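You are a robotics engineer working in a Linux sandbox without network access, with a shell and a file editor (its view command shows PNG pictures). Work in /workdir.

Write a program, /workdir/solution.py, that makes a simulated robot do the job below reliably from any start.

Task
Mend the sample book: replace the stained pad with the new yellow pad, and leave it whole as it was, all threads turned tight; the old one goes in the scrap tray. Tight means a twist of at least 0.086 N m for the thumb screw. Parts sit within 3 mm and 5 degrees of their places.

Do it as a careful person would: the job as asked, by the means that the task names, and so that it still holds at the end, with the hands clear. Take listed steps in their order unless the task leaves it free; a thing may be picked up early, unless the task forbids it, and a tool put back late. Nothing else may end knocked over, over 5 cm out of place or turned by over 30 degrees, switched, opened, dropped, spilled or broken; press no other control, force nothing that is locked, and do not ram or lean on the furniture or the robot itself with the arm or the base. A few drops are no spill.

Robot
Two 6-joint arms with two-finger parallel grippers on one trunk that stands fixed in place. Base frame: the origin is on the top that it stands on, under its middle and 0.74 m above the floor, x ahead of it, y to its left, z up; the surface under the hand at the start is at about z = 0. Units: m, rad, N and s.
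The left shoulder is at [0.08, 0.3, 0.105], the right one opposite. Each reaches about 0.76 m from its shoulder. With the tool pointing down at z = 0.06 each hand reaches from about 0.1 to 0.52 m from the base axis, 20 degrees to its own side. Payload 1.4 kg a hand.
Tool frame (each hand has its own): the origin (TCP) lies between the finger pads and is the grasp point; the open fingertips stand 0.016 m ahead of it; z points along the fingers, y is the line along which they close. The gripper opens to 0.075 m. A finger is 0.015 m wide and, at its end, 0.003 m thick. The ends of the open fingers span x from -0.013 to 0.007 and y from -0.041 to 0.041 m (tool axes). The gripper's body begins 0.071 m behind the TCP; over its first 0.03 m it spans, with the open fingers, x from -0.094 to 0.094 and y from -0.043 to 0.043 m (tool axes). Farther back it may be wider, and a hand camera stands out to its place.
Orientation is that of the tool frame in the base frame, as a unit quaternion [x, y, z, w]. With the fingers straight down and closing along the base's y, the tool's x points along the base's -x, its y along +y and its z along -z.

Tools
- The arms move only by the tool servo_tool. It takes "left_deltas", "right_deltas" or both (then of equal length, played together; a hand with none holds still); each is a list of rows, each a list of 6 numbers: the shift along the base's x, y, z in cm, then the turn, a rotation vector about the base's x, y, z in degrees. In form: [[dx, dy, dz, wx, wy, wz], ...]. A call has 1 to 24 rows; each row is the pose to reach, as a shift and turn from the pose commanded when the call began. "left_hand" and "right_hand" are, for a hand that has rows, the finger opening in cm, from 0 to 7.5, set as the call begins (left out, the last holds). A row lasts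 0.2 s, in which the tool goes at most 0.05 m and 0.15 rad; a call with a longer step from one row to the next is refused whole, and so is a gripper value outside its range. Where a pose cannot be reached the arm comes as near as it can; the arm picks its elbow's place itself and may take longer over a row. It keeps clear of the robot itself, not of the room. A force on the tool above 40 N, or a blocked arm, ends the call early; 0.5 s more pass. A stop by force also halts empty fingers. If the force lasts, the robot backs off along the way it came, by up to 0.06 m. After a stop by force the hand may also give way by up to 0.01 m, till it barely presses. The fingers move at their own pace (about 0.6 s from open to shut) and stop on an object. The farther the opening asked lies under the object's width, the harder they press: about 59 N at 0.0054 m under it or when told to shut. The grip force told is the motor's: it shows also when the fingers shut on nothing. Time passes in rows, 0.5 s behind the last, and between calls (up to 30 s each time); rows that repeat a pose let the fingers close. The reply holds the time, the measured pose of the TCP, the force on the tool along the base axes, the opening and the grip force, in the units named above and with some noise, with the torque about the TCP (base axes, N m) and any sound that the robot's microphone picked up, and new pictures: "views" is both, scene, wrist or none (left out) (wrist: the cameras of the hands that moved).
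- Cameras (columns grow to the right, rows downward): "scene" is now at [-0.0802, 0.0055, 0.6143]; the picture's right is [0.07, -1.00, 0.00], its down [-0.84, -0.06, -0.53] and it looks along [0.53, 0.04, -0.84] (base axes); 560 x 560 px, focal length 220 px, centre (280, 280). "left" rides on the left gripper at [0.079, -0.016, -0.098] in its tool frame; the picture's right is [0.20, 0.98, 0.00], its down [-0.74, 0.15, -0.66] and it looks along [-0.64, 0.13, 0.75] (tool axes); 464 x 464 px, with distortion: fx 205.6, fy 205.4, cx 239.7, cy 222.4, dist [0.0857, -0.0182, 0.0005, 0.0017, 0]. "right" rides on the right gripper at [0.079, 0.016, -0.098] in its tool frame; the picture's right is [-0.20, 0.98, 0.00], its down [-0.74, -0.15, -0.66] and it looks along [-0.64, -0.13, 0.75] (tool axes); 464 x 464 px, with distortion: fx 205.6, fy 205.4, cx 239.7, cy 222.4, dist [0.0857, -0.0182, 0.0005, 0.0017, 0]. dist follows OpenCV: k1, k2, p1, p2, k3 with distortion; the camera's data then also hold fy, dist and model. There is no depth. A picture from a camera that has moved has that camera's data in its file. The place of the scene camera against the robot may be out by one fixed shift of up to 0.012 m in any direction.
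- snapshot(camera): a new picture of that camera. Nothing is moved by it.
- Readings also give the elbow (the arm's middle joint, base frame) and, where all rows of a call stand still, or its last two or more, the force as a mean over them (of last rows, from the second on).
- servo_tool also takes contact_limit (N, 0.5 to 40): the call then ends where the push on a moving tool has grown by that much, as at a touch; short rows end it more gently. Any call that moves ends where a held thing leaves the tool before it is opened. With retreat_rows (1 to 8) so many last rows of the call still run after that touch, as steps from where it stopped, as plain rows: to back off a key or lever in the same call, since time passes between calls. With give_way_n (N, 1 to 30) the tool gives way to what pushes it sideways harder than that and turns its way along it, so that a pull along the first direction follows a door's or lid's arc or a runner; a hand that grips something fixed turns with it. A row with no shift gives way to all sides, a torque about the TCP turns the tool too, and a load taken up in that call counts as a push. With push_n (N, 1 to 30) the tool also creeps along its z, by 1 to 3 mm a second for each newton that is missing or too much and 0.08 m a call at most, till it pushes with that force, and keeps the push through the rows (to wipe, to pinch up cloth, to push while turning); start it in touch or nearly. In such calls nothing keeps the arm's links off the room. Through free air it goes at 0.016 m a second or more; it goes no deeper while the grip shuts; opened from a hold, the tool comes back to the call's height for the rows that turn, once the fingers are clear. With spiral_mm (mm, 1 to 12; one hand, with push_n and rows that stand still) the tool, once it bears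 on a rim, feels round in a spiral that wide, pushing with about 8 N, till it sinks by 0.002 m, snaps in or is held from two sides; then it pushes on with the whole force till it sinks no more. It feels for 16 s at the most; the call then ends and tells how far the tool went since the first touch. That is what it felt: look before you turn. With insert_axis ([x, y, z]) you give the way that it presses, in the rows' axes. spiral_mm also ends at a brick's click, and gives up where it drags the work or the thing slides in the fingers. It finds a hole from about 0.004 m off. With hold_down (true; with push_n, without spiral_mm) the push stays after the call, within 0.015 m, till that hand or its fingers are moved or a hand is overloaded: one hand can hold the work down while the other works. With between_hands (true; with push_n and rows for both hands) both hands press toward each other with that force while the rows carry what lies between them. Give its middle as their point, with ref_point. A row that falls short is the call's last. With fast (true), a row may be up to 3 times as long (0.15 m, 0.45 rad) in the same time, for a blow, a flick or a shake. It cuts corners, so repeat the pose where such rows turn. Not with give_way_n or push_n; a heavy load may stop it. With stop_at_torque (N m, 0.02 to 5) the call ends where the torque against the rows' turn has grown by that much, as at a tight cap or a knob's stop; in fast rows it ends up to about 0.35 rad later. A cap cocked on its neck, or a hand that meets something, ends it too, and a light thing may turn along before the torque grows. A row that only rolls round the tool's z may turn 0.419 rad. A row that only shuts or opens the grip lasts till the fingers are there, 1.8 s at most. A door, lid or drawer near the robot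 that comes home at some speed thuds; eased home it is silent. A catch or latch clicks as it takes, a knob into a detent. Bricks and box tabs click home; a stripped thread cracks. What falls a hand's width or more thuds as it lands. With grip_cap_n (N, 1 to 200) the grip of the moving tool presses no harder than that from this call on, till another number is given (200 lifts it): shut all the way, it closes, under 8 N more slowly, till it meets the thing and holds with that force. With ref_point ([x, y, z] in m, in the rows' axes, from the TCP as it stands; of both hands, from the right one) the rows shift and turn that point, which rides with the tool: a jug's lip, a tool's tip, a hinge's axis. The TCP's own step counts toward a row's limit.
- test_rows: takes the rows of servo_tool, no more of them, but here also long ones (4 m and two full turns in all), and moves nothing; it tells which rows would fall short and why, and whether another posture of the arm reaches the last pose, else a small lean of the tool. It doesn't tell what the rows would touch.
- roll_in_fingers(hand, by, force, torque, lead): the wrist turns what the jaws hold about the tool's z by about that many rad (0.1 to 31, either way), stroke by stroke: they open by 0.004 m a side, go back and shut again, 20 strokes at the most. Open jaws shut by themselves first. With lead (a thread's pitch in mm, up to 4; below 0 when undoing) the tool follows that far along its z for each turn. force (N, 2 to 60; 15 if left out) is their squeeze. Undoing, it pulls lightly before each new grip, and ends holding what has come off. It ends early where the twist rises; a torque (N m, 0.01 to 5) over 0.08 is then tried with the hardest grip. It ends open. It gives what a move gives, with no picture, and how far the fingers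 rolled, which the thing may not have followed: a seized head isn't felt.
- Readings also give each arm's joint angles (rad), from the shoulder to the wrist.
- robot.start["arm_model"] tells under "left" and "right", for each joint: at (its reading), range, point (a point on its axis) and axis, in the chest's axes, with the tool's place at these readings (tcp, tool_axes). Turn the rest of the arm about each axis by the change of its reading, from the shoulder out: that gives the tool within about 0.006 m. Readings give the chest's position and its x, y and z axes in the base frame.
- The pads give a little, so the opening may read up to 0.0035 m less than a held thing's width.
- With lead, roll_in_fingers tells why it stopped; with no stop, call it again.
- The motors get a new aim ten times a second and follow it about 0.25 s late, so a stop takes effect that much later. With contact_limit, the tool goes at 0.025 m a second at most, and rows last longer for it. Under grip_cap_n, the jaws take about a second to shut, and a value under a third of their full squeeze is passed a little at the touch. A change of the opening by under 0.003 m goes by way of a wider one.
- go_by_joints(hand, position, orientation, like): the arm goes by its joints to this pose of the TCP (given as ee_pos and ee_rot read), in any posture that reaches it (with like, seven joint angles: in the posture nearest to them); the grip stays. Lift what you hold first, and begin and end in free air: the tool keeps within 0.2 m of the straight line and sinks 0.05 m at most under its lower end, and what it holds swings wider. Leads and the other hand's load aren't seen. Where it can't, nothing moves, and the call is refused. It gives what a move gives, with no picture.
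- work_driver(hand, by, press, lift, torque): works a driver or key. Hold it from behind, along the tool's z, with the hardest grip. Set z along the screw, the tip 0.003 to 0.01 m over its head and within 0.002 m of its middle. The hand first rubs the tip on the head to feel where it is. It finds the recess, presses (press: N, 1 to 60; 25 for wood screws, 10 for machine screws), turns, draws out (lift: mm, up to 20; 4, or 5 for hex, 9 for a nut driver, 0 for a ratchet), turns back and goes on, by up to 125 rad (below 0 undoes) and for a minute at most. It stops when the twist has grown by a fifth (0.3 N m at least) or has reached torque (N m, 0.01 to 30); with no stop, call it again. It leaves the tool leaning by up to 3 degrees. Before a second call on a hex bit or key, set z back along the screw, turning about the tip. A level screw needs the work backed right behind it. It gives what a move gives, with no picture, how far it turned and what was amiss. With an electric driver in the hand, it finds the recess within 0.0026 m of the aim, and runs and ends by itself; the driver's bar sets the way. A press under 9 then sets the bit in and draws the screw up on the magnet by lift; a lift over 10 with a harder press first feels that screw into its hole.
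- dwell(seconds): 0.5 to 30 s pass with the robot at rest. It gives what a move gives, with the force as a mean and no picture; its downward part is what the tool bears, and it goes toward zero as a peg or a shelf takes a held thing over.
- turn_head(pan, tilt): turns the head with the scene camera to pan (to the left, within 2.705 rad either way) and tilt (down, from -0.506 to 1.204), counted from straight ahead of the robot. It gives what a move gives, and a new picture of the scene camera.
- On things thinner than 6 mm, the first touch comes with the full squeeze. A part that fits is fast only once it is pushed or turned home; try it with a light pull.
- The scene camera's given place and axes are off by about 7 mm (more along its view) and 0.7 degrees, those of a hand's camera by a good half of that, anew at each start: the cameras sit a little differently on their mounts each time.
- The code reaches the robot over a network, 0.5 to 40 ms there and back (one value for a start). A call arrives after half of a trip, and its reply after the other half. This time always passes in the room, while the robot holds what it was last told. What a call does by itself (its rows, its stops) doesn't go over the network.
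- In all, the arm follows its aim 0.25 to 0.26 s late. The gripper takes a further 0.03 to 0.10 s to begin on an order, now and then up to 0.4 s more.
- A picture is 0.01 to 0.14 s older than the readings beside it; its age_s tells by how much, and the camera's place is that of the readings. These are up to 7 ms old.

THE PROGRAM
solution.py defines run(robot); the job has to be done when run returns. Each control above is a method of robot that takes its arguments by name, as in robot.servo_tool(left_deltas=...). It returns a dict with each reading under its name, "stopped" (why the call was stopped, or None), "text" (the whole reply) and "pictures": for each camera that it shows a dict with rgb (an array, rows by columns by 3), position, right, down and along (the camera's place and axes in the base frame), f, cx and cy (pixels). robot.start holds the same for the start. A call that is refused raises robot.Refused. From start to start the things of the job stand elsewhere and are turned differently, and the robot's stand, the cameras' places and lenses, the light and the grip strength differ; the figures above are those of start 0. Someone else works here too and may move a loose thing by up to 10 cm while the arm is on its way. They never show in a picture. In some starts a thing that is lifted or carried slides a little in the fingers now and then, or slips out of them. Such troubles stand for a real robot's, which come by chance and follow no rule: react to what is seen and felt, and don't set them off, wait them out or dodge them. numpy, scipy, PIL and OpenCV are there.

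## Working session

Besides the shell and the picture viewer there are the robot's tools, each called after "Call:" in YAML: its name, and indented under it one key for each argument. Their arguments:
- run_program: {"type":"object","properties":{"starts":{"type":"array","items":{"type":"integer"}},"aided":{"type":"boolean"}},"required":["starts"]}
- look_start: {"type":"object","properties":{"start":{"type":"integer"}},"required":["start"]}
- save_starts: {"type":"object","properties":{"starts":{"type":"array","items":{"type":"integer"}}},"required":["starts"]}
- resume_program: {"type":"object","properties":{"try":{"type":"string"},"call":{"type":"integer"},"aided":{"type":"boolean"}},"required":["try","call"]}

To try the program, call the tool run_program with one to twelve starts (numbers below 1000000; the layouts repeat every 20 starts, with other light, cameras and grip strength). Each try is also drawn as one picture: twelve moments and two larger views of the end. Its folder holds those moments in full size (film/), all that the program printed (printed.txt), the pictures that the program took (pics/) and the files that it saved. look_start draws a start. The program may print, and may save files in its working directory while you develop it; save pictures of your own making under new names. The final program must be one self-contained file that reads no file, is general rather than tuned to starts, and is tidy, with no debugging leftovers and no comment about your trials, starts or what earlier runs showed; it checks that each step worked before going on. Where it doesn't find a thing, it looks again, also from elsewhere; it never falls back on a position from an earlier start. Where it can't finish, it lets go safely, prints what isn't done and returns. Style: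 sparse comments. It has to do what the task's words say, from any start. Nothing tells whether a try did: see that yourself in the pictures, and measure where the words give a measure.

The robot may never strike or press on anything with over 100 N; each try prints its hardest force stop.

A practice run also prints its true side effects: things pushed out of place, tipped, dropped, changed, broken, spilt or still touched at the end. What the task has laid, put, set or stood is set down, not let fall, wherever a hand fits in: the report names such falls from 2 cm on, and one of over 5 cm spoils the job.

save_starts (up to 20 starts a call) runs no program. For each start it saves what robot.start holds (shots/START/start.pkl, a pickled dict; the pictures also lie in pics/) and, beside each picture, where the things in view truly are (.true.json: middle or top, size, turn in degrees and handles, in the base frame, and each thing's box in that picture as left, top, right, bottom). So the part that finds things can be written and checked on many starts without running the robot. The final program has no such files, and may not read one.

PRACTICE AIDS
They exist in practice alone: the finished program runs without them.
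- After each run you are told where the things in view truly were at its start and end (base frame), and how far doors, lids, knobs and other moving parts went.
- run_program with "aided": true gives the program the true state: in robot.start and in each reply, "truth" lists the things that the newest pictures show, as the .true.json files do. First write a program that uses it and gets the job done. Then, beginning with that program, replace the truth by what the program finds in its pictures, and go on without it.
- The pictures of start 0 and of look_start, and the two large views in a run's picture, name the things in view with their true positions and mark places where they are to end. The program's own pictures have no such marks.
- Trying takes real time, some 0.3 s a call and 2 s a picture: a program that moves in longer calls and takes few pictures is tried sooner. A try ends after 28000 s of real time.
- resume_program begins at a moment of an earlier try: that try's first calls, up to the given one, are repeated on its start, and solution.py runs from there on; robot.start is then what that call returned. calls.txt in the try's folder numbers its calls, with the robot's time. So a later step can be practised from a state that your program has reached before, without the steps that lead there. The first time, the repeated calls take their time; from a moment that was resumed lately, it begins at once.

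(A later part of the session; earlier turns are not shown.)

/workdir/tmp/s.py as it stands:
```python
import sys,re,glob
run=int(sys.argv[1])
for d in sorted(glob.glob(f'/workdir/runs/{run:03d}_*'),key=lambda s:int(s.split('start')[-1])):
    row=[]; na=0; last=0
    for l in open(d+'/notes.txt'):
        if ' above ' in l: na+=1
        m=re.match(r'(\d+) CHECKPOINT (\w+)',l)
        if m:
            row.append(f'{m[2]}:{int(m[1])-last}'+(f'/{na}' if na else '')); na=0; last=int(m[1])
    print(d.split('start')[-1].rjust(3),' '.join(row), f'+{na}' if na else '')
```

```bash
    def scrap(self):
        """Lays the stained pad in the tray."""
        def in_tray():
            return within(inv(self.tray.pose) @ self.old.pose, at(0, 0, TRAY_FLOOR - BOARD_TOP), (18, 16, 3, 3, 6, 15))

        if self.tray.lost:
            for arm in self.arms:
                self.withdraw(arm)
            self.find_tray()
        self.locate(self.old)
        if not in_tray():
            arm, _ = self.pick(self.old, [raised(self.tray.pose, (TRAY_FLOOR - BOARD_TOP) * MM)])
            self.look(arm, {self.tray: SHIFTED})
            self.debug(f'tray {self.tray.seen:.2f}', self.tray, np.eye(4))
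            if self.tray.seen < 0.3:
                self.lose(self.tray, 'is not in its place')
            self.put_down(arm, raised(self.tray.pose, (TRAY_FLOOR - BOARD_TOP) * MM))
        return in_tray()

    def stack(self, thing):
        """Threads the new pad or the cover on the posts."""
        self.locate(thing)
        if thing.holder:
            return True

        def goal():
            return self.book.pose @ thing.seat

        if thing is self.new:
            self.travel(self.use(self.left), raised(self.book.pose @ flat_grip(-1, 0, 0), CLEAR - TIP), opening=0.075)
            self.look(self.left, {self.book: JOSTLED})
            self.look(self.left)
        arm, _ = self.pick(thing, [goal()])
        self.save('over' + thing.name[0])
        depth = POST_TOP * MM - thing.seat[2, 3]
        if all(self.offer(arm, goal, depth, FINE, k) > min(depth / 2, 2.5 * MM) for k in range(14)):
            raise Trouble(f'the {thing.name} would not go on the posts')
        self.let_go(arm, 12 * MM)
        self.seat(thing, thing.seat)
        arm.rise(20 * MM)
        self.look(arm, {thing: ASKEW})
        self.debug(f'stacked {thing.seen:.2f}', thing, goal())
        if thing.seen < 0.3 or not within(thing.pose, goal(), (2.5, 2.5, 2, 1.5, 3.5, 2.5)):
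            self.lose(thing, 'does not sit on the posts')
        return True

    def free_hand(self, arm):
        """Puts away what a hand still holds after a trouble."""
        thing = arm.held
        if thing in self.screws:
            if within(thing.pose, self.book.pose @ thing.on_post(THREAD), (3, 3, 5, 15, 15, 180)):
                arm.press(thing.pose[2, 3] - thing.on_post(THREAD)[2, 3] + 2 * MM)
                self.let_go(arm)
                thing.lost = True
            else:
                self.lay_down(arm)
        elif thing:
            rests = [rest for rest in self.free_rests(thing) if arm.reaches(rest @ inv(arm.grip))]
            if not rests:
                raise Trouble(f'there is no free rest for the {thing.name}')
            rest = min(rests, key=lambda rest: np.linalg.norm(rest[:3, 3] - thing.pose[:3, 3]))
            self.bring(arm, rest)
            self.put_down(arm, rest)
        elif arm.squeeze > 8 and arm.opening > 3 * MM:
            self.let_go(arm, 10 * MM)

    def achieve(self, step, *arguments):
        """Repeats a step until it tells that it is done."""
        for _ in range(10):
            try:
                for arm in self.arms:
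                    self.free_hand(arm)
                if step(*arguments):
                    return True
            except Trouble as trouble:
                print(f'Trouble: {trouble}.')
        return False

    def lower_and_open(self, arm):
        if arm.held:
            arm.press(relief(self.known(arm.held))(arm.held.pose, arm.held.skin).min())
            self.let_go(arm, 10 * MM)

    def finish(self):
        for arm, action in product(self.arms, (self.free_hand, self.lower_and_open, self.withdraw)):
            try:
                action(arm)
            except Trouble as trouble:
                print(f'Trouble: {trouble}.')

    def steps(self):
        return [('find the work board', self.find_board),
                *((f'calibrate the {arm.name} arm', self.begin, arm) for arm in (self.right, self.left)),
                *((f'take out the {screw.name}', self.take_out, screw) for screw in self.screws),
                ('take off the cover', self.take_off_cover),
                ('put the stained pad in the scrap tray', self.scrap),
                ('put on the new pad', self.stack, self.new),
                ('put on the cover', self.stack, self.cover),
                *((f'turn the {screw.name} tight', self.screw_in, screw) for screw in self.screws)]


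def run(robot):
    job = Job(robot)
    steps = job.steps()
    while steps and job.achieve(*steps[0][1:]):
        steps.pop(0)
    job.finish()
    print('Not done: ' + '; '.join(step[0] for step in steps) + '.' if steps else 'The sample book is mended.')
EOF
cat > flow.py <<'EOF'
from dev import *
from f_job import *
TAGS = ['board', 'begunr', 'begun', 'parkedl', 'parkedr', 'cover', 'old', 'stacked', 'covered', 'tightl', 'tightr']
def flow(w, first=None, last=None):
    steps = list(zip(TAGS, w.steps()))
    for n, st in steps[TAGS.index(first) + 1 if first else 0:TAGS.index(last) + 1 if last else None]:
        if not w.achieve(*st[1:]): print('NOT DONE', st[0]); break
        w.save(n)
    if not last: w.finish(); note(w.robot.n, 'finished')
EOF
python3 - <<'EOF'
p='/workdir/dev.py'; s=open(p).read()
s=s.replace('''    pickle.dump(w.robot.log, open('log.pkl', 'wb')); pickle.dump(w.robot.looks, open('looks.pkl', 'wb'))''','''    pickle.dump(w.robot.log, open('log.pkl', 'wb'))
    for k in range(0, len(w.robot.looks), 80): pickle.dump(w.robot.looks[k:k + 80], open('looks%02d.pkl' % (k // 80), 'wb'))''')
s=s.replace('''        def debug(self, tag, thing, goal):''','''        def hunted(self, clues, thing, pose, evidence):
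            from off import wire
            if pose is None: return note(self.robot.n, 'HUNT', thing.name, 'nothing')
            keep = thing.pose; thing.pose = pose; scr = 'screw' in thing.name
            mid = (pose @ [0, 0, .0025 if scr else thing.middle[2], 1])[:3] * 1000
            note(self.robot.n, 'HUNT', thing.name, mid, 'tilt %.0f head %.0f' % (np.degrees(np.arccos(pose[2, 2].clip(-1, 1))), np.degrees(np.arctan2(pose[1, 2], pose[0, 2]) if scr else np.arctan2(pose[1, 0], pose[0, 0]))), 'ev %.0f/%d' % (np.sum(evidence), np.count_nonzero(evidence)), 'true', self.true(thing))
            ims = [wire(c.view, [thing], mid, *((30, 6) if scr else (180, 1))) for c in clues]; thing.pose = keep
            cv2.imwrite(f'hunt{self.robot.n:04d}.jpg', np.hstack(ims)[..., ::-1])
        def achieve(self, step, *a):
            import builtins
            def f(*b):
                try: return step(*b)
                except Exception as e: note(self.robot.n, 'TROUBLE', repr(e)[:200]); raise
            return super().achieve(f, *a)
        def debug(self, tag, thing, goal):''')
s=s.replace("body.height / 2","body.middle[2]")
s=s.replace("if b.cov is not None or b in (self.board, self.book)]","if (b.cov is not None or b in (self.board, self.book)) and not b.lost]")
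open(p,'w').write(s)
p='/workdir/off.py'; s=open(p).read()
s=s.replace("def looks(run,start): return pickle.load(open(rundir(run,start)+'/looks.pkl','rb'))","def looks(run,start): return [L for f in sorted(glob.glob(rundir(run,start)+'/looks*.pkl')) for L in pickle.load(open(f,'rb'))]")
s=s.replace("make_screw('left thumb screw',np.eye(4)),make_screw('right thumb screw',np.eye(4))","*map(Screw,('left thumb screw','right thumb screw'),POSTS,PARKING)")
open(p,'w').write(s)
p='/workdir/tmp/e.py'; s=open(p).read()
s=s.replace("LK=pickle.load(open(d+'/looks.pkl','rb'))","LK=looks(run,st)")
open(p,'w').write(s)
EOF
python3 -c "
import sys; sys.path.insert(0,'/workdir')
from flow import *
"; grep -h " stacked \| set \| parked " runs/021_*/notes.txt runs/017_*/notes.txt | awk '{print $2}' | sort | uniq -c; grep -h " stacked " runs/021_*/notes.txt runs/017_*/notes.txt | grep -v CHECK | cut -c1-90
```

```text
     18 CHECKPOINT
     42 parked
     41 set
     35 stacked
355 stacked [-0.42  0.93 -1.12 -1.26  0.34 -0.46] true ([1, 0, 39], 0.0, 0)
563 stacked [-1.11  0.39  0.31  0.18  0.5   0.06] true ([1, -1, 45], 0.0, 0)
401 stacked [-0.06  0.3   0.13 -0.84  0.6  -0.38] true ([0, -1, 39], 0.0, 0)
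431 stacked [-0.28  0.02  0.34  0.13  0.31 -0.07] true ([0, -1, 45], 0.0, 0)
371 stacked [-0.79  0.71  0.29 -0.06 -0.85 -0.27] true ([0, 0, 39], 0.0, 0)
402 stacked [-0.29 -0.23 -0.02  0.03  0.06 -0.13] true ([0, -1, 45], 0.0, 0)
322 stacked [-0.92  1.28  0.49  0.01 -0.45 -0.06] true ([0, 0, 39], 0.0, 0)
369 stacked [-0.67 -0.07  0.05  0.02 -0.19 -0.12] true ([0, -1, 45], 0.0, 0)
330 stacked [-0.43  0.9   0.78  0.12  0.41 -0.11] true ([-1, 0, 39], 0.0, 0)
366 stacked [-0.29  0.42  0.28 -0.    0.29 -0.02] true ([-1, -1, 45], 0.0, 0)
378 stacked [-0.66  0.06  0.41 -0.13 -0.8  -0.23] true ([-1, -1, 39], 0.0, 0)
412 stacked [-0.49 -0.21 -0.43 -0.09 -0.79 -0.15] true ([-1, -1, 45], 0.0, 0)
372 stacked [-0.55  0.51  0.56 -0.09 -0.02 -0.04] true ([-1, -1, 39], 0.0, 0)
517 stacked [-0.61  1.15  0.4   0.18  0.61 -0.09] true ([-1, 0, 45], 0.0, 0)
379 stacked [ 0.07  0.31 -1.43 -1.55  0.28 -0.74] true ([0, 0, 39], 0.0, 0)
440 stacked [ 0.18  0.68  0.46 -0.08  0.3   0.02] true ([1, -1, 45], 0.0, 0)
369 stacked [-0.01  0.07  0.06 -0.25 -0.15 -0.27] true ([0, -1, 39], 0.0, 0)
417 stacked [-0.12  0.12  0.33  0.01  0.44  0.03] true ([0, -1, 45], 0.0, 0)
318 stacked [ 0.15 -0.06 -0.74 -1.11  0.8  -0.46] true ([-1, -1, 39], 0.0, 0)
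362 stacked [-0.54  0.65  0.38  0.03 -0.49 -0.1 ] true ([0, 0, 39], 0.0, 0)
393 stacked [-0.17 -0.02 -0.39 -0.04 -1.09 -0.04] true ([0, -1, 45], 0.0, 0)
365 stacked [-0.36  0.64  0.37 -0.1  -0.31 -0.22] true ([-1, 0, 39], 0.0, 0)
398 stacked [-0.22  0.18  0.33  0.17 -0.15  0.21] true ([-1, -1, 45], 0.0, 0)
374 stacked [-0.79  0.7  -0.68 -1.02 -0.03 -0.03] true ([0, -1, 39], 0.0, 0)
521 stacked [-0.66  0.86  0.26  0.18  0.63 -0.04] true ([1, -1, 45], 0.0, 0)
417 stacked [ 0.49  0.53 -1.68 -1.71  0.17 -0.59] true ([0, 0, 39], 0.0, 0)
446 stacked [-0.44  0.44  0.26  0.31 -0.3  -0.1 ] true ([0, 0, 45], 0.0, 0)
304 stacked [-0.33  0.36 -1.03 -1.22  0.42 -0.4 ] true ([-1, 0, 39], 0.0, 0)
336 stacked [-0.23  0.28  0.14  0.11  0.13 -0.26] true ([0, -1, 45], 0.0, 0)
318 stacked [-0.83  0.47  0.53 -0.14 -0.04 -0.02] true ([-1, -1, 39], 0.0, 0)
346 stacked [-0.37  0.16  0.21 -0.02  0.26  0.01] true ([0, -1, 45], 0.0, 0)
472 stacked [-0.66  0.52  0.23  0.14 -0.69  0.19] true ([-1, 0, 39], 0.0, 0)
575 stacked [-0.33  0.77  0.12 -0.04  0.06  0.13] true ([-1, -1, 45], 0.0, 0)
382 stacked [-0.37  1.51 -0.76 -1.18 -0.01 -0.54] true ([-1, 0, 39], 0.0, 0)
417 stacked [-0.62  0.03 -0.14 -0.1   0.03  0.06] true ([-1, -1, 45], 0.0, 0)
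```

```bash
cd /workdir && sed -i 's/(2.5, 2.5, 2, 1.5, 3.5, 2.5)/(3, 3, 2.8, 2.6, 3.2, 2.5)/' src/f_job.py && python3 - <<'EOF'
import glob,re,numpy as np
np.set_printoptions(precision=1,suppress=True)
for tag in ('set','parked','tight'):
    a=np.array([[float(x) for x in re.search(r'\[(.*?)\]',l)[1].split()] for f in glob.glob('runs/0[12][17]_*/notes.txt') for l in open(f) if re.match(r'\d+ %s \['%tag,l)])
    print(tag,len(a),a.min(0),a.max(0))
EOF
grep -h -B1 " parked \[" runs/021_*/notes.txt | grep look | grep -o "\(left\|righ\):[0-9]*/[0-9.]*" | tr '\n' ' '; cat solution.py
```

```text
set 41 [-4.8 -3.  -0.3 -0.7 -0.3 -0.6] [2.6 1.8 1.  0.3 1.1 0.6]
parked 42 [-1.5 -1.3 -2.1 -0.5 -0.7 -0. ] [0.  1.  0.9 0.4 0.2 0.1]
tight 7 [ 14.3 -55.2  46.9  -0.1  -0.2 -16.1] [15.6 54.9 48.6  0.1  0.2 -0.7]
left:30/0.47 righ:21/0.71 left:8/0.62 righ:32/0.66 left:28/0.43 righ:14/0.93 left:9/0.78 righ:32/0.75 left:29/0.55 left:5/0.80 righ:34/0.85 left:33/0.42 left:15/0.60 righ:34/0.65 left:29/0.52 righ:17/0.53 righ:32/0.91 left:29/0.48 left:22/0.86 righ:34/0.65 left:28/0.64 left:24/0.96 righ:32/0.69 left:32/0.47 left:17/0.82 righ:33/0.55 left:31/0.52 left:27/0.96 righ:35/0.60 import sys; sys.path.insert(0, '/workdir')
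from flow import *
def run(robot):
    w = begin(Job, robot)
    guarded(w, lambda: flow(w))
```

Call:
run_program:
  starts: [5,9,15,1]
  aided: true

```text
start 5: the program ran to its end; ended at 1643 s after 987 calls; force stops 0; side effects: none; picture: runs/022_start5/film.png
truly, at the start (base frame, m): blue pad middle [0.282, 0.123, 0.02], turned -90.0 degrees; green pad middle [0.282, 0.123, 0.029], turned -90.0 degrees; yellow pad middle [0.222, 0.348, 0.025], turned -90.0 degrees; titled cover middle [0.282, 0.123, 0.045], turned -90.0 degrees; thumb screw middle [0.297, 0.178, 0.049], turned -90.0 degrees; thumb screw middle [0.297, 0.068, 0.049], turned -90.0 degrees; stained pad middle [0.282, 0.123, 0.038], turned -90.0 degrees; scrap tray top [0.227, -0.102, 0.016], turned -90.0 degrees; grey work board middle [0.307, 0.123, 0.012], turned -90.0 degrees; back cover middle [0.282, 0.123, 0.029], turned -90.0 degrees; leaflet middle [0.592, 0.131, 0.133], turned -92.0 degrees; rag tray middle [0.337, -0.532, 0.007], turned -90.0 degrees; scrap tray middle [0.227, -0.102, 0.023], turned -90.0 degrees; yellow duster middle [0.464, -0.543, 0.024], its own corners [[0.371, -0.515, 0.007], [0.405, -0.565, 0.006], [0.515, -0.621, 0.006], [0.47, -0.442, 0.016]], 25% lying open; blue paste cloth middle [0.232, -0.52, 0.027], its own corners [[0.294, -0.52, 0.015], [0.252, -0.596, 0.006], [0.301, -0.554, 0.006], [0.192, -0.429, 0.001]], 20% lying open
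truly, at the end (base frame, m): blue pad middle [0.282, 0.122, 0.02], turned -91.0 degrees; green pad middle [0.282, 0.122, 0.029], turned -91.0 degrees; yellow pad middle [0.282, 0.123, 0.038], turned -91.0 degrees; titled cover middle [0.282, 0.123, 0.045], turned -91.0 degrees; thumb screw middle [0.297, 0.177, 0.049], turned -14.0 degrees; thumb screw middle [0.296, 0.067, 0.049], turned -22.0 degrees; stained pad middle [0.227, -0.106, 0.021], turned -90.0 degrees; scrap tray top [0.227, -0.102, 0.016], turned -90.0 degrees; blue paste cloth middle [0.232, -0.52, 0.027], its own corners [[0.294, -0.52, 0.015], [0.252, -0.596, 0.006], [0.301, -0.554, 0.006], [0.192, -0.429, 0.001]], 20% lying open; rag tray middle [0.337, -0.532, 0.007], turned -90.0 degrees; back cover middle [0.282, 0.123, 0.029], turned -90.0 degrees; grey work board middle [0.307, 0.123, 0.012], turned -90.0 degrees; scrap tray middle [0.227, -0.102, 0.023], turned -90.0 degrees; yellow duster middle [0.464, -0.543, 0.024], its own corners [[0.371, -0.515, 0.007], [0.405, -0.565, 0.006], [0.515, -0.621, 0.006], [0.47, -0.442, 0.016]], 25% lying open; leaflet middle [0.592, 0.131, 0.133], turned -92.0 degrees
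Trouble: the stained pad slipped out of the fingers.
Trouble: the scrap tray is not in its place.
Trouble: the scrap tray is not in its place.
Trouble: the scrap tray is not in its place.
Trouble: the scrap tray is not in its place.
Trouble: the stained pad slipped out of the fingers.

start 9: the program ran to its end; ended at 2677 s after 1620 calls; force stops 2, the hardest at 40 N; side effects: none; picture: runs/022_start9/film.png
truly, at the start (base frame, m): blue pad middle [0.332, 0.073, 0.02], turned -90.0 degrees; green pad middle [0.332, 0.073, 0.029], turned -90.0 degrees; yellow pad middle [0.272, 0.298, 0.025], turned -90.0 degrees; titled cover middle [0.332, 0.073, 0.045], turned -90.0 degrees; thumb screw middle [0.347, 0.128, 0.049], turned -90.0 degrees; thumb screw middle [0.347, 0.018, 0.049], turned -90.0 degrees; stained pad middle [0.332, 0.073, 0.038], turned -90.0 degrees; scrap tray top [0.277, -0.152, 0.016], turned -90.0 degrees; scrap tray middle [0.277, -0.152, 0.023], turned -90.0 degrees; grey work board middle [0.357, 0.073, 0.012], turned -90.0 degrees; back cover middle [0.332, 0.073, 0.029], turned -90.0 degrees; rag tray middle [0.387, -0.582, 0.007], turned -90.0 degrees; blue paste cloth middle [0.282, -0.57, 0.027], its own corners [[0.344, -0.57, 0.015], [0.302, -0.646, 0.006], [0.351, -0.604, 0.006], [0.242, -0.479, 0.001]], 20% lying open; yellow duster middle [0.514, -0.593, 0.024], its own corners [[0.421, -0.565, 0.007], [0.455, -0.615, 0.006], [0.565, -0.671, 0.006], [0.52, -0.492, 0.016]], 25% lying open; leaflet middle [0.635, 0.018, 0.133], turned -93.0 degrees
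truly, at the end (base frame, m): blue pad middle [0.332, 0.072, 0.02], turned -90.0 degrees; green pad middle [0.332, 0.072, 0.029], turned -90.0 degrees; yellow pad middle [0.333, 0.072, 0.038], turned -90.0 degrees; titled cover middle [0.332, 0.072, 0.045], turned -90.0 degrees; thumb screw middle [0.348, 0.127, 0.049], turned 163.0 degrees; thumb screw middle [0.257, 0.029, 0.02], turned -117.0 degrees; stained pad middle [0.281, -0.151, 0.021], turned -91.0 degrees; scrap tray top [0.277, -0.152, 0.016], turned -90.0 degrees; scrap tray middle [0.277, -0.152, 0.023], turned -90.0 degrees; blue paste cloth middle [0.282, -0.57, 0.027], its own corners [[0.344, -0.57, 0.015], [0.302, -0.646, 0.006], [0.351, -0.604, 0.006], [0.242, -0.479, 0.001]], 20% lying open; rag tray middle [0.387, -0.582, 0.007], turned -90.0 degrees; back cover middle [0.333, 0.072, 0.029], turned -90.0 degrees; grey work board middle [0.357, 0.073, 0.012], turned -90.0 degrees; yellow duster middle [0.514, -0.593, 0.024], its own corners [[0.421, -0.565, 0.007], [0.455, -0.615, 0.006], [0.565, -0.671, 0.006], [0.52, -0.492, 0.016]], 25% lying open
Trouble: the cover slipped out of the fingers.
Trouble: the stained pad slipped out of the fingers.
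Trouble: the new pad slipped out of the fingers.
Trouble: the new pad slipped out of the fingers.
Trouble: the left thumb screw slipped out of the fingers.
Trouble: the right thumb screw is not between the fingers as it should be.
Trouble: the right thumb screw could not be brought over its place.
Trouble: the right arm was stopped: stopped in row 2 (right hand): the force on the tool passed its limit at 40 N (the readings are from after the stop); the commanded pose is now the measured one.
Trouble: the right arm was stopped: stopped in row 2 (right hand): the force on the tool passed its limit at 40 N (the readings are from after the stop); the commanded pose is now the measured one.
Trouble: the right thumb screw is not between the fingers as it should be.
NOT DONE turn the right thumb screw tight

start 15: the program ran to its end; ended at 3026 s after 2152 calls; force stops 0; side effects: none; picture: runs/022_start15/film.png
truly, at the start (base frame, m): blue pad middle [0.282, 0.023, 0.02], turned -90.0 degrees; green pad middle [0.282, 0.023, 0.029], turned -90.0 degrees; yellow pad middle [0.222, 0.248, 0.025], turned -90.0 degrees; titled cover middle [0.282, 0.023, 0.045], turned -90.0 degrees; thumb screw middle [0.297, 0.078, 0.049], turned -90.0 degrees; thumb screw middle [0.297, -0.032, 0.049], turned -90.0 degrees; stained pad middle [0.282, 0.023, 0.038], turned -90.0 degrees; scrap tray top [0.227, -0.202, 0.016], turned -90.0 degrees; scrap tray middle [0.227, -0.202, 0.023], turned -90.0 degrees; grey work board middle [0.307, 0.023, 0.012], turned -90.0 degrees; back cover middle [0.282, 0.023, 0.029], turned -90.0 degrees; leaflet middle [0.581, 0.028, 0.133], turned -93.0 degrees; rag tray middle [0.337, -0.632, 0.007], turned -90.0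 degrees; yellow duster middle [0.464, -0.643, 0.024], its own corners [[0.371, -0.615, 0.007], [0.405, -0.665, 0.006], [0.515, -0.721, 0.006], [0.47, -0.542, 0.016]], 25% lying open; blue paste cloth middle [0.232, -0.62, 0.027], its own corners [[0.294, -0.62, 0.015], [0.252, -0.696, 0.006], [0.301, -0.654, 0.006], [0.192, -0.529, 0.001]], 20% lying open
truly, at the end (base frame, m): blue pad middle [0.282, 0.023, 0.02], turned -91.0 degrees; green pad middle [0.282, 0.023, 0.029], turned -91.0 degrees; yellow pad middle [0.282, 0.024, 0.038], turned -91.0 degrees; titled cover middle [0.282, 0.023, 0.045], turned -90.0 degrees; thumb screw middle [0.297, 0.078, 0.049], turned 16.0 degrees; thumb screw middle [0.297, -0.032, 0.049], turned 7.0 degrees; stained pad middle [0.227, -0.203, 0.021], turned -90.0 degrees; scrap tray top [0.227, -0.202, 0.016], turned -90.0 degrees; scrap tray middle [0.227, -0.202, 0.023], turned -90.0 degrees; blue paste cloth middle [0.232, -0.62, 0.027], its own corners [[0.294, -0.62, 0.015], [0.252, -0.696, 0.006], [0.301, -0.654, 0.006], [0.192, -0.529, 0.001]], 20% lying open; rag tray middle [0.337, -0.632, 0.007], turned -90.0 degrees; back cover middle [0.282, 0.023, 0.029], turned -90.0 degrees; grey work board middle [0.307, 0.023, 0.012], turned -90.0 degrees; yellow duster middle [0.464, -0.643, 0.024], its own corners [[0.371, -0.615, 0.007], [0.405, -0.665, 0.006], [0.515, -0.721, 0.006], [0.47, -0.542, 0.016]], 25% lying open
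Trouble: the cover would not go on the posts.

start 1: the program ran to its end; ended at 1201 s after 767 calls; force stops 0; side effects: none; picture: runs/022_start1/film.png
truly, at the start (base frame, m): blue pad middle [0.332, 0.023, 0.02], turned -90.0 degrees; green pad middle [0.332, 0.023, 0.029], turned -90.0 degrees; yellow pad middle [0.272, 0.248, 0.025], turned -90.0 degrees; titled cover middle [0.332, 0.023, 0.045], turned -90.0 degrees; thumb screw middle [0.347, 0.078, 0.049], turned -90.0 degrees; thumb screw middle [0.347, -0.032, 0.049], turned -90.0 degrees; stained pad middle [0.332, 0.023, 0.038], turned -90.0 degrees; scrap tray top [0.277, -0.202, 0.016], turned -90.0 degrees; scrap tray middle [0.277, -0.202, 0.023], turned -90.0 degrees; grey work board middle [0.357, 0.023, 0.012], turned -90.0 degrees; back cover middle [0.332, 0.023, 0.029], turned -90.0 degrees; leaflet middle [0.634, 0.02, 0.133], turned -87.0 degrees; blue paste cloth middle [0.282, -0.62, 0.027], its own corners [[0.344, -0.62, 0.015], [0.302, -0.696, 0.006], [0.351, -0.654, 0.006], [0.242, -0.529, 0.001]], 20% lying open; rag tray middle [0.387, -0.632, 0.007], turned -90.0 degrees; yellow duster middle [0.514, -0.643, 0.024], its own corners [[0.421, -0.615, 0.007], [0.455, -0.665, 0.006], [0.565, -0.721, 0.006], [0.52, -0.542, 0.016]], 25% lying open
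truly, at the end (base frame, m): blue pad middle [0.332, 0.023, 0.02], turned -91.0 degrees; green pad middle [0.332, 0.023, 0.029], turned -91.0 degrees; yellow pad middle [0.332, 0.023, 0.038], turned -91.0 degrees; titled cover middle [0.331, 0.023, 0.045], turned -91.0 degrees; thumb screw middle [0.347, 0.078, 0.049], turned 2.0 degrees; thumb screw middle [0.346, -0.032, 0.049], turned -1.0 degrees; stained pad middle [0.275, -0.203, 0.021], turned -90.0 degrees; scrap tray top [0.277, -0.202, 0.016], turned -90.0 degrees; scrap tray middle [0.277, -0.202, 0.023], turned -90.0 degrees; blue paste cloth middle [0.282, -0.62, 0.027], its own corners [[0.344, -0.62, 0.015], [0.302, -0.696, 0.006], [0.351, -0.654, 0.006], [0.242, -0.529, 0.001]], 20% lying open; rag tray middle [0.387, -0.632, 0.007], turned -90.0 degrees; back cover middle [0.332, 0.023, 0.029], turned -90.0 degrees; grey work board middle [0.357, 0.023, 0.012], turned -90.0 degrees; yellow duster middle [0.514, -0.643, 0.024], its own corners [[0.421, -0.615, 0.007], [0.455, -0.665, 0.006], [0.565, -0.721, 0.006], [0.52, -0.542, 0.016]], 25% lying open
```

```bash
cd /workdir; python3 tmp/s.py 22; grep -v " look \|twist\| pressed " runs/022_start9/notes.txt | awk '$1>880' | cut -c1-170
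```

```text
  1 board:0 begunr:7 begun:9 parkedl:89/1 parkedr:119/1 cover:36 old:30 overn:20 stacked:25/1 overc:17 covered:138/7 overl:22 inl:22/1 tightl:75 overr:27 inr:25/1 tightr:102 
  5 board:0 begunr:8 begun:9 parkedl:90/1 parkedr:95/1 cover:31 old:262 overn:20 stacked:27/1 overc:22 covered:30/1 overl:22 inl:25/1 tightl:70 overr:18 overr:146/5 inr:27/1 tightr:81 
  9 board:0 begunr:7 begun:9 parkedl:121/1 parkedr:100/1 cover:60 old:66 overn:68 stacked:12 overc:24 covered:137/7 overl:260/1 overl:126/5 inl:61/3 tightl:75 overr:30 inr:26/1 overr:300/2 inr:23/1 
 15 board:0 begunr:7 begun:8 parkedl:102/1 parkedr:98/1 cover:32 old:40 overn:20 stacked:46/1 overc:15 overc:541/14 covered:16/1 overl:33 overl:130/5 overl:224/5 overl:142/5 overl:142/5 overl:176/5 inl:48/2 tightl:76 overr:28 inr:147/2 tightr:78 
892 above [ 0.23 -0.52  9.35  0.24  0.15 -0.63] true ([14, 52, 64], -48.0, 0)
894 down [-0.66  0.04  2.09  0.78  1.37 -0.66] true ([13, 52, 56], -48.0, 2)
896 turned [ -0.46  -1.55   1.53   1.84  -0.72 -99.21] true ([12, 53, 56], 213.0, 2)
898 lifted 2.6 follows -1.0 [  14.99   53.05   55.37    2.16   -1.21 -102.  ] true ([12, 52, 59], 213.0, 2)
925 above [ 0.86 -0.62  8.16  0.08  0.48 -0.37] true ([14, 52, 62], -49.0, 1)
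927 down [ 0.04 -0.3   2.05  0.52  1.51 -0.4 ] true ([13, 52, 56], -49.0, 2)
929 turned [ -0.41  -0.49   1.62   1.71  -0.56 -99.18] true ([12, 54, 56], 212.0, 1)
931 lifted 2.3 follows -1.1 [  15.19   54.28   55.1     1.9    -1.   -102.04] true ([12, 53, 59], 212.0, 2)
945 above [ 1.09 -0.05  7.89 -0.23  0.27 -0.19] true ([14, 52, 62], -49.0, 1)
947 down [ 0.25  0.35  1.99  0.21  1.29 -0.19] true ([14, 53, 56], -49.0, 1)
949 turned [  0.1   -1.17   1.58   1.05  -0.79 -98.39] true ([13, 53, 56], 213.0, 1)
951 lifted 4.8 follows -1.3 [  16.03   53.51   57.59    1.44   -1.75 -101.34] true ([13, 53, 61], 212.0, 2)
961 above [ 0.47 -0.06 12.02 -0.   -0.1   0.17] true ([110, 22, 39], -46.0, 0)
964 down [-0.91  0.61 -0.38  0.16  0.26  0.13] true ([109, 23, 27], -46.0, 0)
970 parked [-0.85 -0.18 -0.42  0.13  0.04 -0.01] true ([109, 23, 27], -46.0, 0)
984 gripped [109.22  24.02  24.    -0.    -0.     0.04] true ([109, 23, 27], -46.0, 0)
990 CHECKPOINT overl t=1599
1003 above [-0.08 -0.84  7.57  0.23 -0.04 -0.35] true ([13, 52, 61], -50.0, 0)
1005 down [-0.74 -0.49  2.59  0.57  0.77 -0.43] true ([13, 53, 56], -50.0, 1)
1007 turned [  0.19   0.17   2.18   1.19  -1.   -99.08] true ([13, 54, 56], 212.0, 1)
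1009 lifted 2.8 follows -1.2 [  15.65   54.94   56.21    1.42   -1.51 -102.28] true ([14, 54, 59], 211.0, 2)
1022 above [ 1.36 -0.98  8.48  0.07  0.31 -0.63] true ([15, 52, 62], -50.0, 0)
1024 down [ 0.55 -0.65  2.61  0.49  1.32 -0.66] true ([14, 52, 56], -50.0, 1)
1026 turned [  0.27  -1.44   2.15   1.52  -0.7  -99.36] true ([13, 52, 56], 211.0, 1)
1028 lifted 2.4 follows -0.7 [  15.78   53.26   55.79    1.75   -1.15 -102.46] true ([14, 52, 59], 211.0, 2)
1040 above [ 0.81  0.55  8.81 -0.09  0.19 -0.4 ] true ([15, 54, 63], -50.0, 0)
1042 down [ 0.15  0.95  2.08  0.36  1.27 -0.35] true ([14, 54, 56], -50.0, 1)
1044 turned [  0.97   0.71  -0.37   1.2   -0.63 -98.45] true ([14, 55, 54], 212.0, 1)
1048 lifted 0.4 follows -0.4 [  16.37   55.84   51.22    1.22   -0.71 -101.66] true ([14, 55, 54], 212.0, 1)
1051 CHECKPOINT inl t=1708
1126 tight [15.54 54.86 46.76  0.02  0.05  0.  ] true ([15, 55, 49], 252.0, 0)
1126 CHECKPOINT tightl t=1846
1150 gripped [108.7  -24.89  24.    -0.     0.    -0.03] true ([109, -25, 27], 162.0, 0)
1156 CHECKPOINT overr t=1892
1171 above [ 0.37 -0.57  7.84 -0.16 -0.09  0.21] true ([14, -56, 62], 140.0, 0)
1173 down [-0.23 -0.82  2.33  0.38  0.54  0.11] true ([13, -56, 56], 140.0, 1)
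1175 turned [  0.08  -1.02   2.54   1.07  -0.73 -98.9 ] true ([14, -56, 56], 42.0, 1)
1179 lifted 0.8 follows -0.3 [  12.75  -54.59   54.56    1.17    0.07 -120.14] true ([12, -54, 57], 41.0, 1)
1182 CHECKPOINT inr t=1922
1201 TROUBLE Trouble('the right thumb screw is not between the fingers as it should be')
1214 HUNT right thumb screw [ 19.71 -57.59  59.15] tilt 170 head 58 ev 2021/2573 true ([17, -57, 54], 72.0, 45)
1229 picked up, slant -135 skew 0.00 [  20.    -57.59   61.61 -148.97  -92.27  -13.09] true ([16, -56, 55], 74.0, 48)
1260 HUNT right thumb screw [  72.02 -131.42   22.81] tilt 90 head -91 ev 1081/1653 true ([72, -133, 23], 86.0, 90)
1275 picked up, slant -54 skew 0.00 [  72.32 -128.36   22.81   79.93   49.86  -51.37] true ([72, -132, 23], 88.0, 90)
1293 HUNT right thumb screw [  70.74 -129.33   20.03] tilt 52 head -66 ev 1436/1885 true ([70, -130, 20], 106.0, 48)
1312 picked up, slant -16 skew -0.00 [  69.57 -127.18   18.49   31.56   44.33  -56.49] true ([71, -130, 20], 104.0, 49)
1389 above [-2.45 -5.16 13.92 -0.14  0.21  2.78] true ([109, -31, 41], 143.0, 1)
1389 TROUBLE Trouble('the right thumb screw could not be brought over its place')
1406 HUNT right thumb screw [  66.92 -130.01   20.03] tilt 52 head -64 ev 1466/1906 true ([67, -130, 20], 109.0, 49)
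1414 TROUBLE Trouble('the right arm was stopped: stopped in row 2 (right hand): the force on the tool passed its limit at 40 N (the readings are from after the stop); the
1421 TROUBLE Trouble('the right arm was stopped: stopped in row 2 (right hand): the force on the tool passed its limit at 40 N (the readings are from after the stop); the
1438 picked up, slant -16 skew -0.00 [  65.5  -127.59   18.49   26.75   48.11  -63.17] true ([67, -130, 20], 109.0, 49)
1454 above [-0.02  0.97 11.15 -0.28 -0.21 -0.34] true ([110, -24, 39], 142.0, 3)
1456 down [-1.17 -0.55  0.23 -1.24  0.53 -0.34] true ([109, -25, 28], 142.0, 3)
1460 parked [-0.7  -0.69 -1.08  0.32 -0.23 -0.  ] true ([109, -25, 27], 142.0, 0)
1476 gripped [109.26 -24.49  24.    -0.    -0.     0.08] true ([109, -25, 27], 142.0, 0)
1482 CHECKPOINT overr t=2421
1494 above [ 0.07 -0.67  6.59  0.35  0.49 -0.57] true ([13, -57, 60], 120.0, 0)
1496 down [-0.28 -0.75  2.62  0.7   0.93 -0.51] true ([13, -57, 56], 120.0, 1)
1498 turned [  -0.54   -0.73    2.95    1.96   -0.76 -100.17] true ([13, -56, 57], 21.0, 2)
1502 lifted 0.2 follows -0.3 [  14.49  -56.37   54.4     2.37   -0.66 -120.95] true ([13, -57, 57], 21.0, 2)
1505 CHECKPOINT inr t=2448
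1509 TROUBLE Trouble('the right thumb screw is not between the fingers as it should be')
1523 HUNT right thumb screw [  7.29 -50.11  60.34] tilt 162 head -3 ev 2392/2648 true ([11, -53, 53], -5.0, 41)
1538 picked up, slant -131 skew -0.00 [  2.25 -46.51  62.72 149.43  80.    22.55] true ([11, -52, 54], -7.0, 40)
1558 HUNT right thumb screw [-68.87 -58.46  22.81] tilt 90 head 141 ev 1397/1703 true ([-69, -59, 23], -36.0, 90)
1568 picked up, slant -54 skew -0.00 [ -67.64  -61.19   22.81 -103.76   53.04  113.95] true ([-70, -60, 23], -39.0, 90)
1590 HUNT right thumb screw [-72.46 -49.55  25.18] tilt 163 head 78 ev 1386/1875 true ([-71, -52, 20], 13.0, 49)
1604 picked up, slant -128 skew 0.00 [ -74.39  -50.44   27.57  -72.99 -158.64  -25.11] true ([-72, -52, 20], 13.0, 49)
1620 finished
real 2784 sim 2676.7
```

```bash
cd /workdir && grep -h "HUNT\|TROUBLE\| tray \| found \| set \|CHECKPOINT" runs/022_start5/notes.txt | cut -c1-170 | awk '$1>250' | head -40; grep -h "HUNT" runs/022_start9/notes.txt | cut -c1-170 | head -4
```

```text
251 TROUBLE Trouble('the stained pad slipped out of the fingers')
259 HUNT stained pad [-20.2  -65.66  38.5 ] tilt 0 head 0 ev 15849/30528 true ([-21, -66, 39], 0.0, 0)
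270 HUNT stained pad [-19.93 -66.22  38.5 ] tilt 0 head -1 ev 30850/52161 true ([-21, -66, 39], 0.0, 0)
277 found 0.65 [-21.02 -66.11  34.    -0.     0.     0.03] true ([-21, -66, 39], 0.0, 0)
298 tray 0.19 [ -54.06 -225.1    12.     -0.     -0.      1.14] true ([-55, -225, 23], 0.0, 0)
298 TROUBLE Trouble('the scrap tray is not in its place')
314 set 0.70 [-1.56 -0.68  0.77 -0.12  0.13 -0.28] true ([39, -226, 25], 0.0, 0)
323 found 0.73 [  38.9  -225.6    20.      0.     -0.     -0.14] true ([39, -226, 25], 0.0, 0)
334 tray 0.01 [ -62.94 -222.25   12.     -0.      0.      0.34] true ([-55, -225, 23], 0.0, 0)
334 TROUBLE Trouble('the scrap tray is not in its place')
349 set 0.76 [ 1.16  0.42  0.49 -0.78  0.06 -0.22] true ([41, -225, 25], 0.0, 0)
358 found 0.71 [  41.17 -224.39   20.      0.     -0.     -0.14] true ([41, -225, 25], 0.0, 0)
370 tray 0.00 [ -62.65 -222.05   12.     -0.     -0.      0.06] true ([-55, -225, 23], 0.0, 0)
370 TROUBLE Trouble('the scrap tray is not in its place')
383 set 0.77 [ 0.33  0.01  0.96 -0.33  0.04 -0.24] true ([40, -225, 25], 0.0, 0)
392 found 0.75 [  40.66 -225.05   20.      0.     -0.     -0.03] true ([40, -225, 25], 0.0, 0)
405 tray 0.10 [ -60.9  -222.12   12.     -0.      0.      2.03] true ([-55, -225, 23], 0.0, 0)
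405 TROUBLE Trouble('the scrap tray is not in its place')
421 set 0.77 [ 1.05  1.26 -0.09 -1.33 -0.04 -0.03] true ([41, -224, 25], 0.0, 0)
430 found 0.72 [  41.1  -223.4    20.      0.     -0.      0.07] true ([41, -224, 25], 0.0, 0)
437 TROUBLE Trouble('the stained pad slipped out of the fingers')
445 HUNT stained pad [  42.85 -222.86   24.3 ] tilt 0 head -1 ev 20525/41075 true ([42, -223, 25], 0.0, 0)
452 HUNT stained pad [  43.14 -223.14   24.3 ] tilt 0 head -1 ev 24359/51904 true ([42, -223, 25], 0.0, 0)
459 HUNT stained pad [  41.33 -222.29   24.3 ] tilt 0 head -1 ev 14089/26240 true ([42, -223, 25], 0.0, 0)
466 HUNT stained pad [  43.3  -222.67   24.3 ] tilt 0 head -1 ev 21705/42393 true ([42, -223, 25], 0.0, 0)
470 found 0.71 [  41.61 -222.84   19.8     0.     -0.     -0.2 ] true ([42, -223, 25], 0.0, 0)
485 tray 0.57 [ -55.06 -228.79   12.     -0.     -0.     -0.24] true ([-55, -225, 23], 0.0, 0)
495 set 0.75 [ 0.3   0.1   0.85 -0.25  1.1  -0.1 ] true ([-55, -229, 21], 0.0, 0)
495 CHECKPOINT old t=869
506 found 0.51 [-60.2  224.5   20.     0.     0.     0.01] true ([-60, 225, 25], 0.0, 0)
515 CHECKPOINT overn t=909
542 CHECKPOINT stacked t=936
548 found 0.80 [ 30.52 225.45  20.    -0.     0.    -0.04] true ([30, 224, 22], 0.0, 0)
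564 CHECKPOINT overc t=970
594 CHECKPOINT covered t=998
616 CHECKPOINT overl t=1036
641 CHECKPOINT inl t=1063
711 CHECKPOINT tightl t=1196
729 CHECKPOINT overr t=1229
875 CHECKPOINT overr t=1459
264 HUNT cover [13.83 87.25 41.78] tilt 20 head -6 ev 30930/35791 true ([14, 87, 42], -6.0, 19)
324 HUNT stained pad [ -47.51 -172.52   31.87] tilt 8 head -5 ev 21916/44827 true ([-48, -172, 32], -5.0, 8)
331 HUNT stained pad [ -47.41 -172.08   31.87] tilt 8 head -4 ev 18663/37255 true ([-48, -172, 32], -5.0, 8)
395 HUNT new pad [-43.21 165.83  23.64] tilt 2 head 1 ev 42163/44518 true ([-44, 166, 24], 0.0, 2)
```

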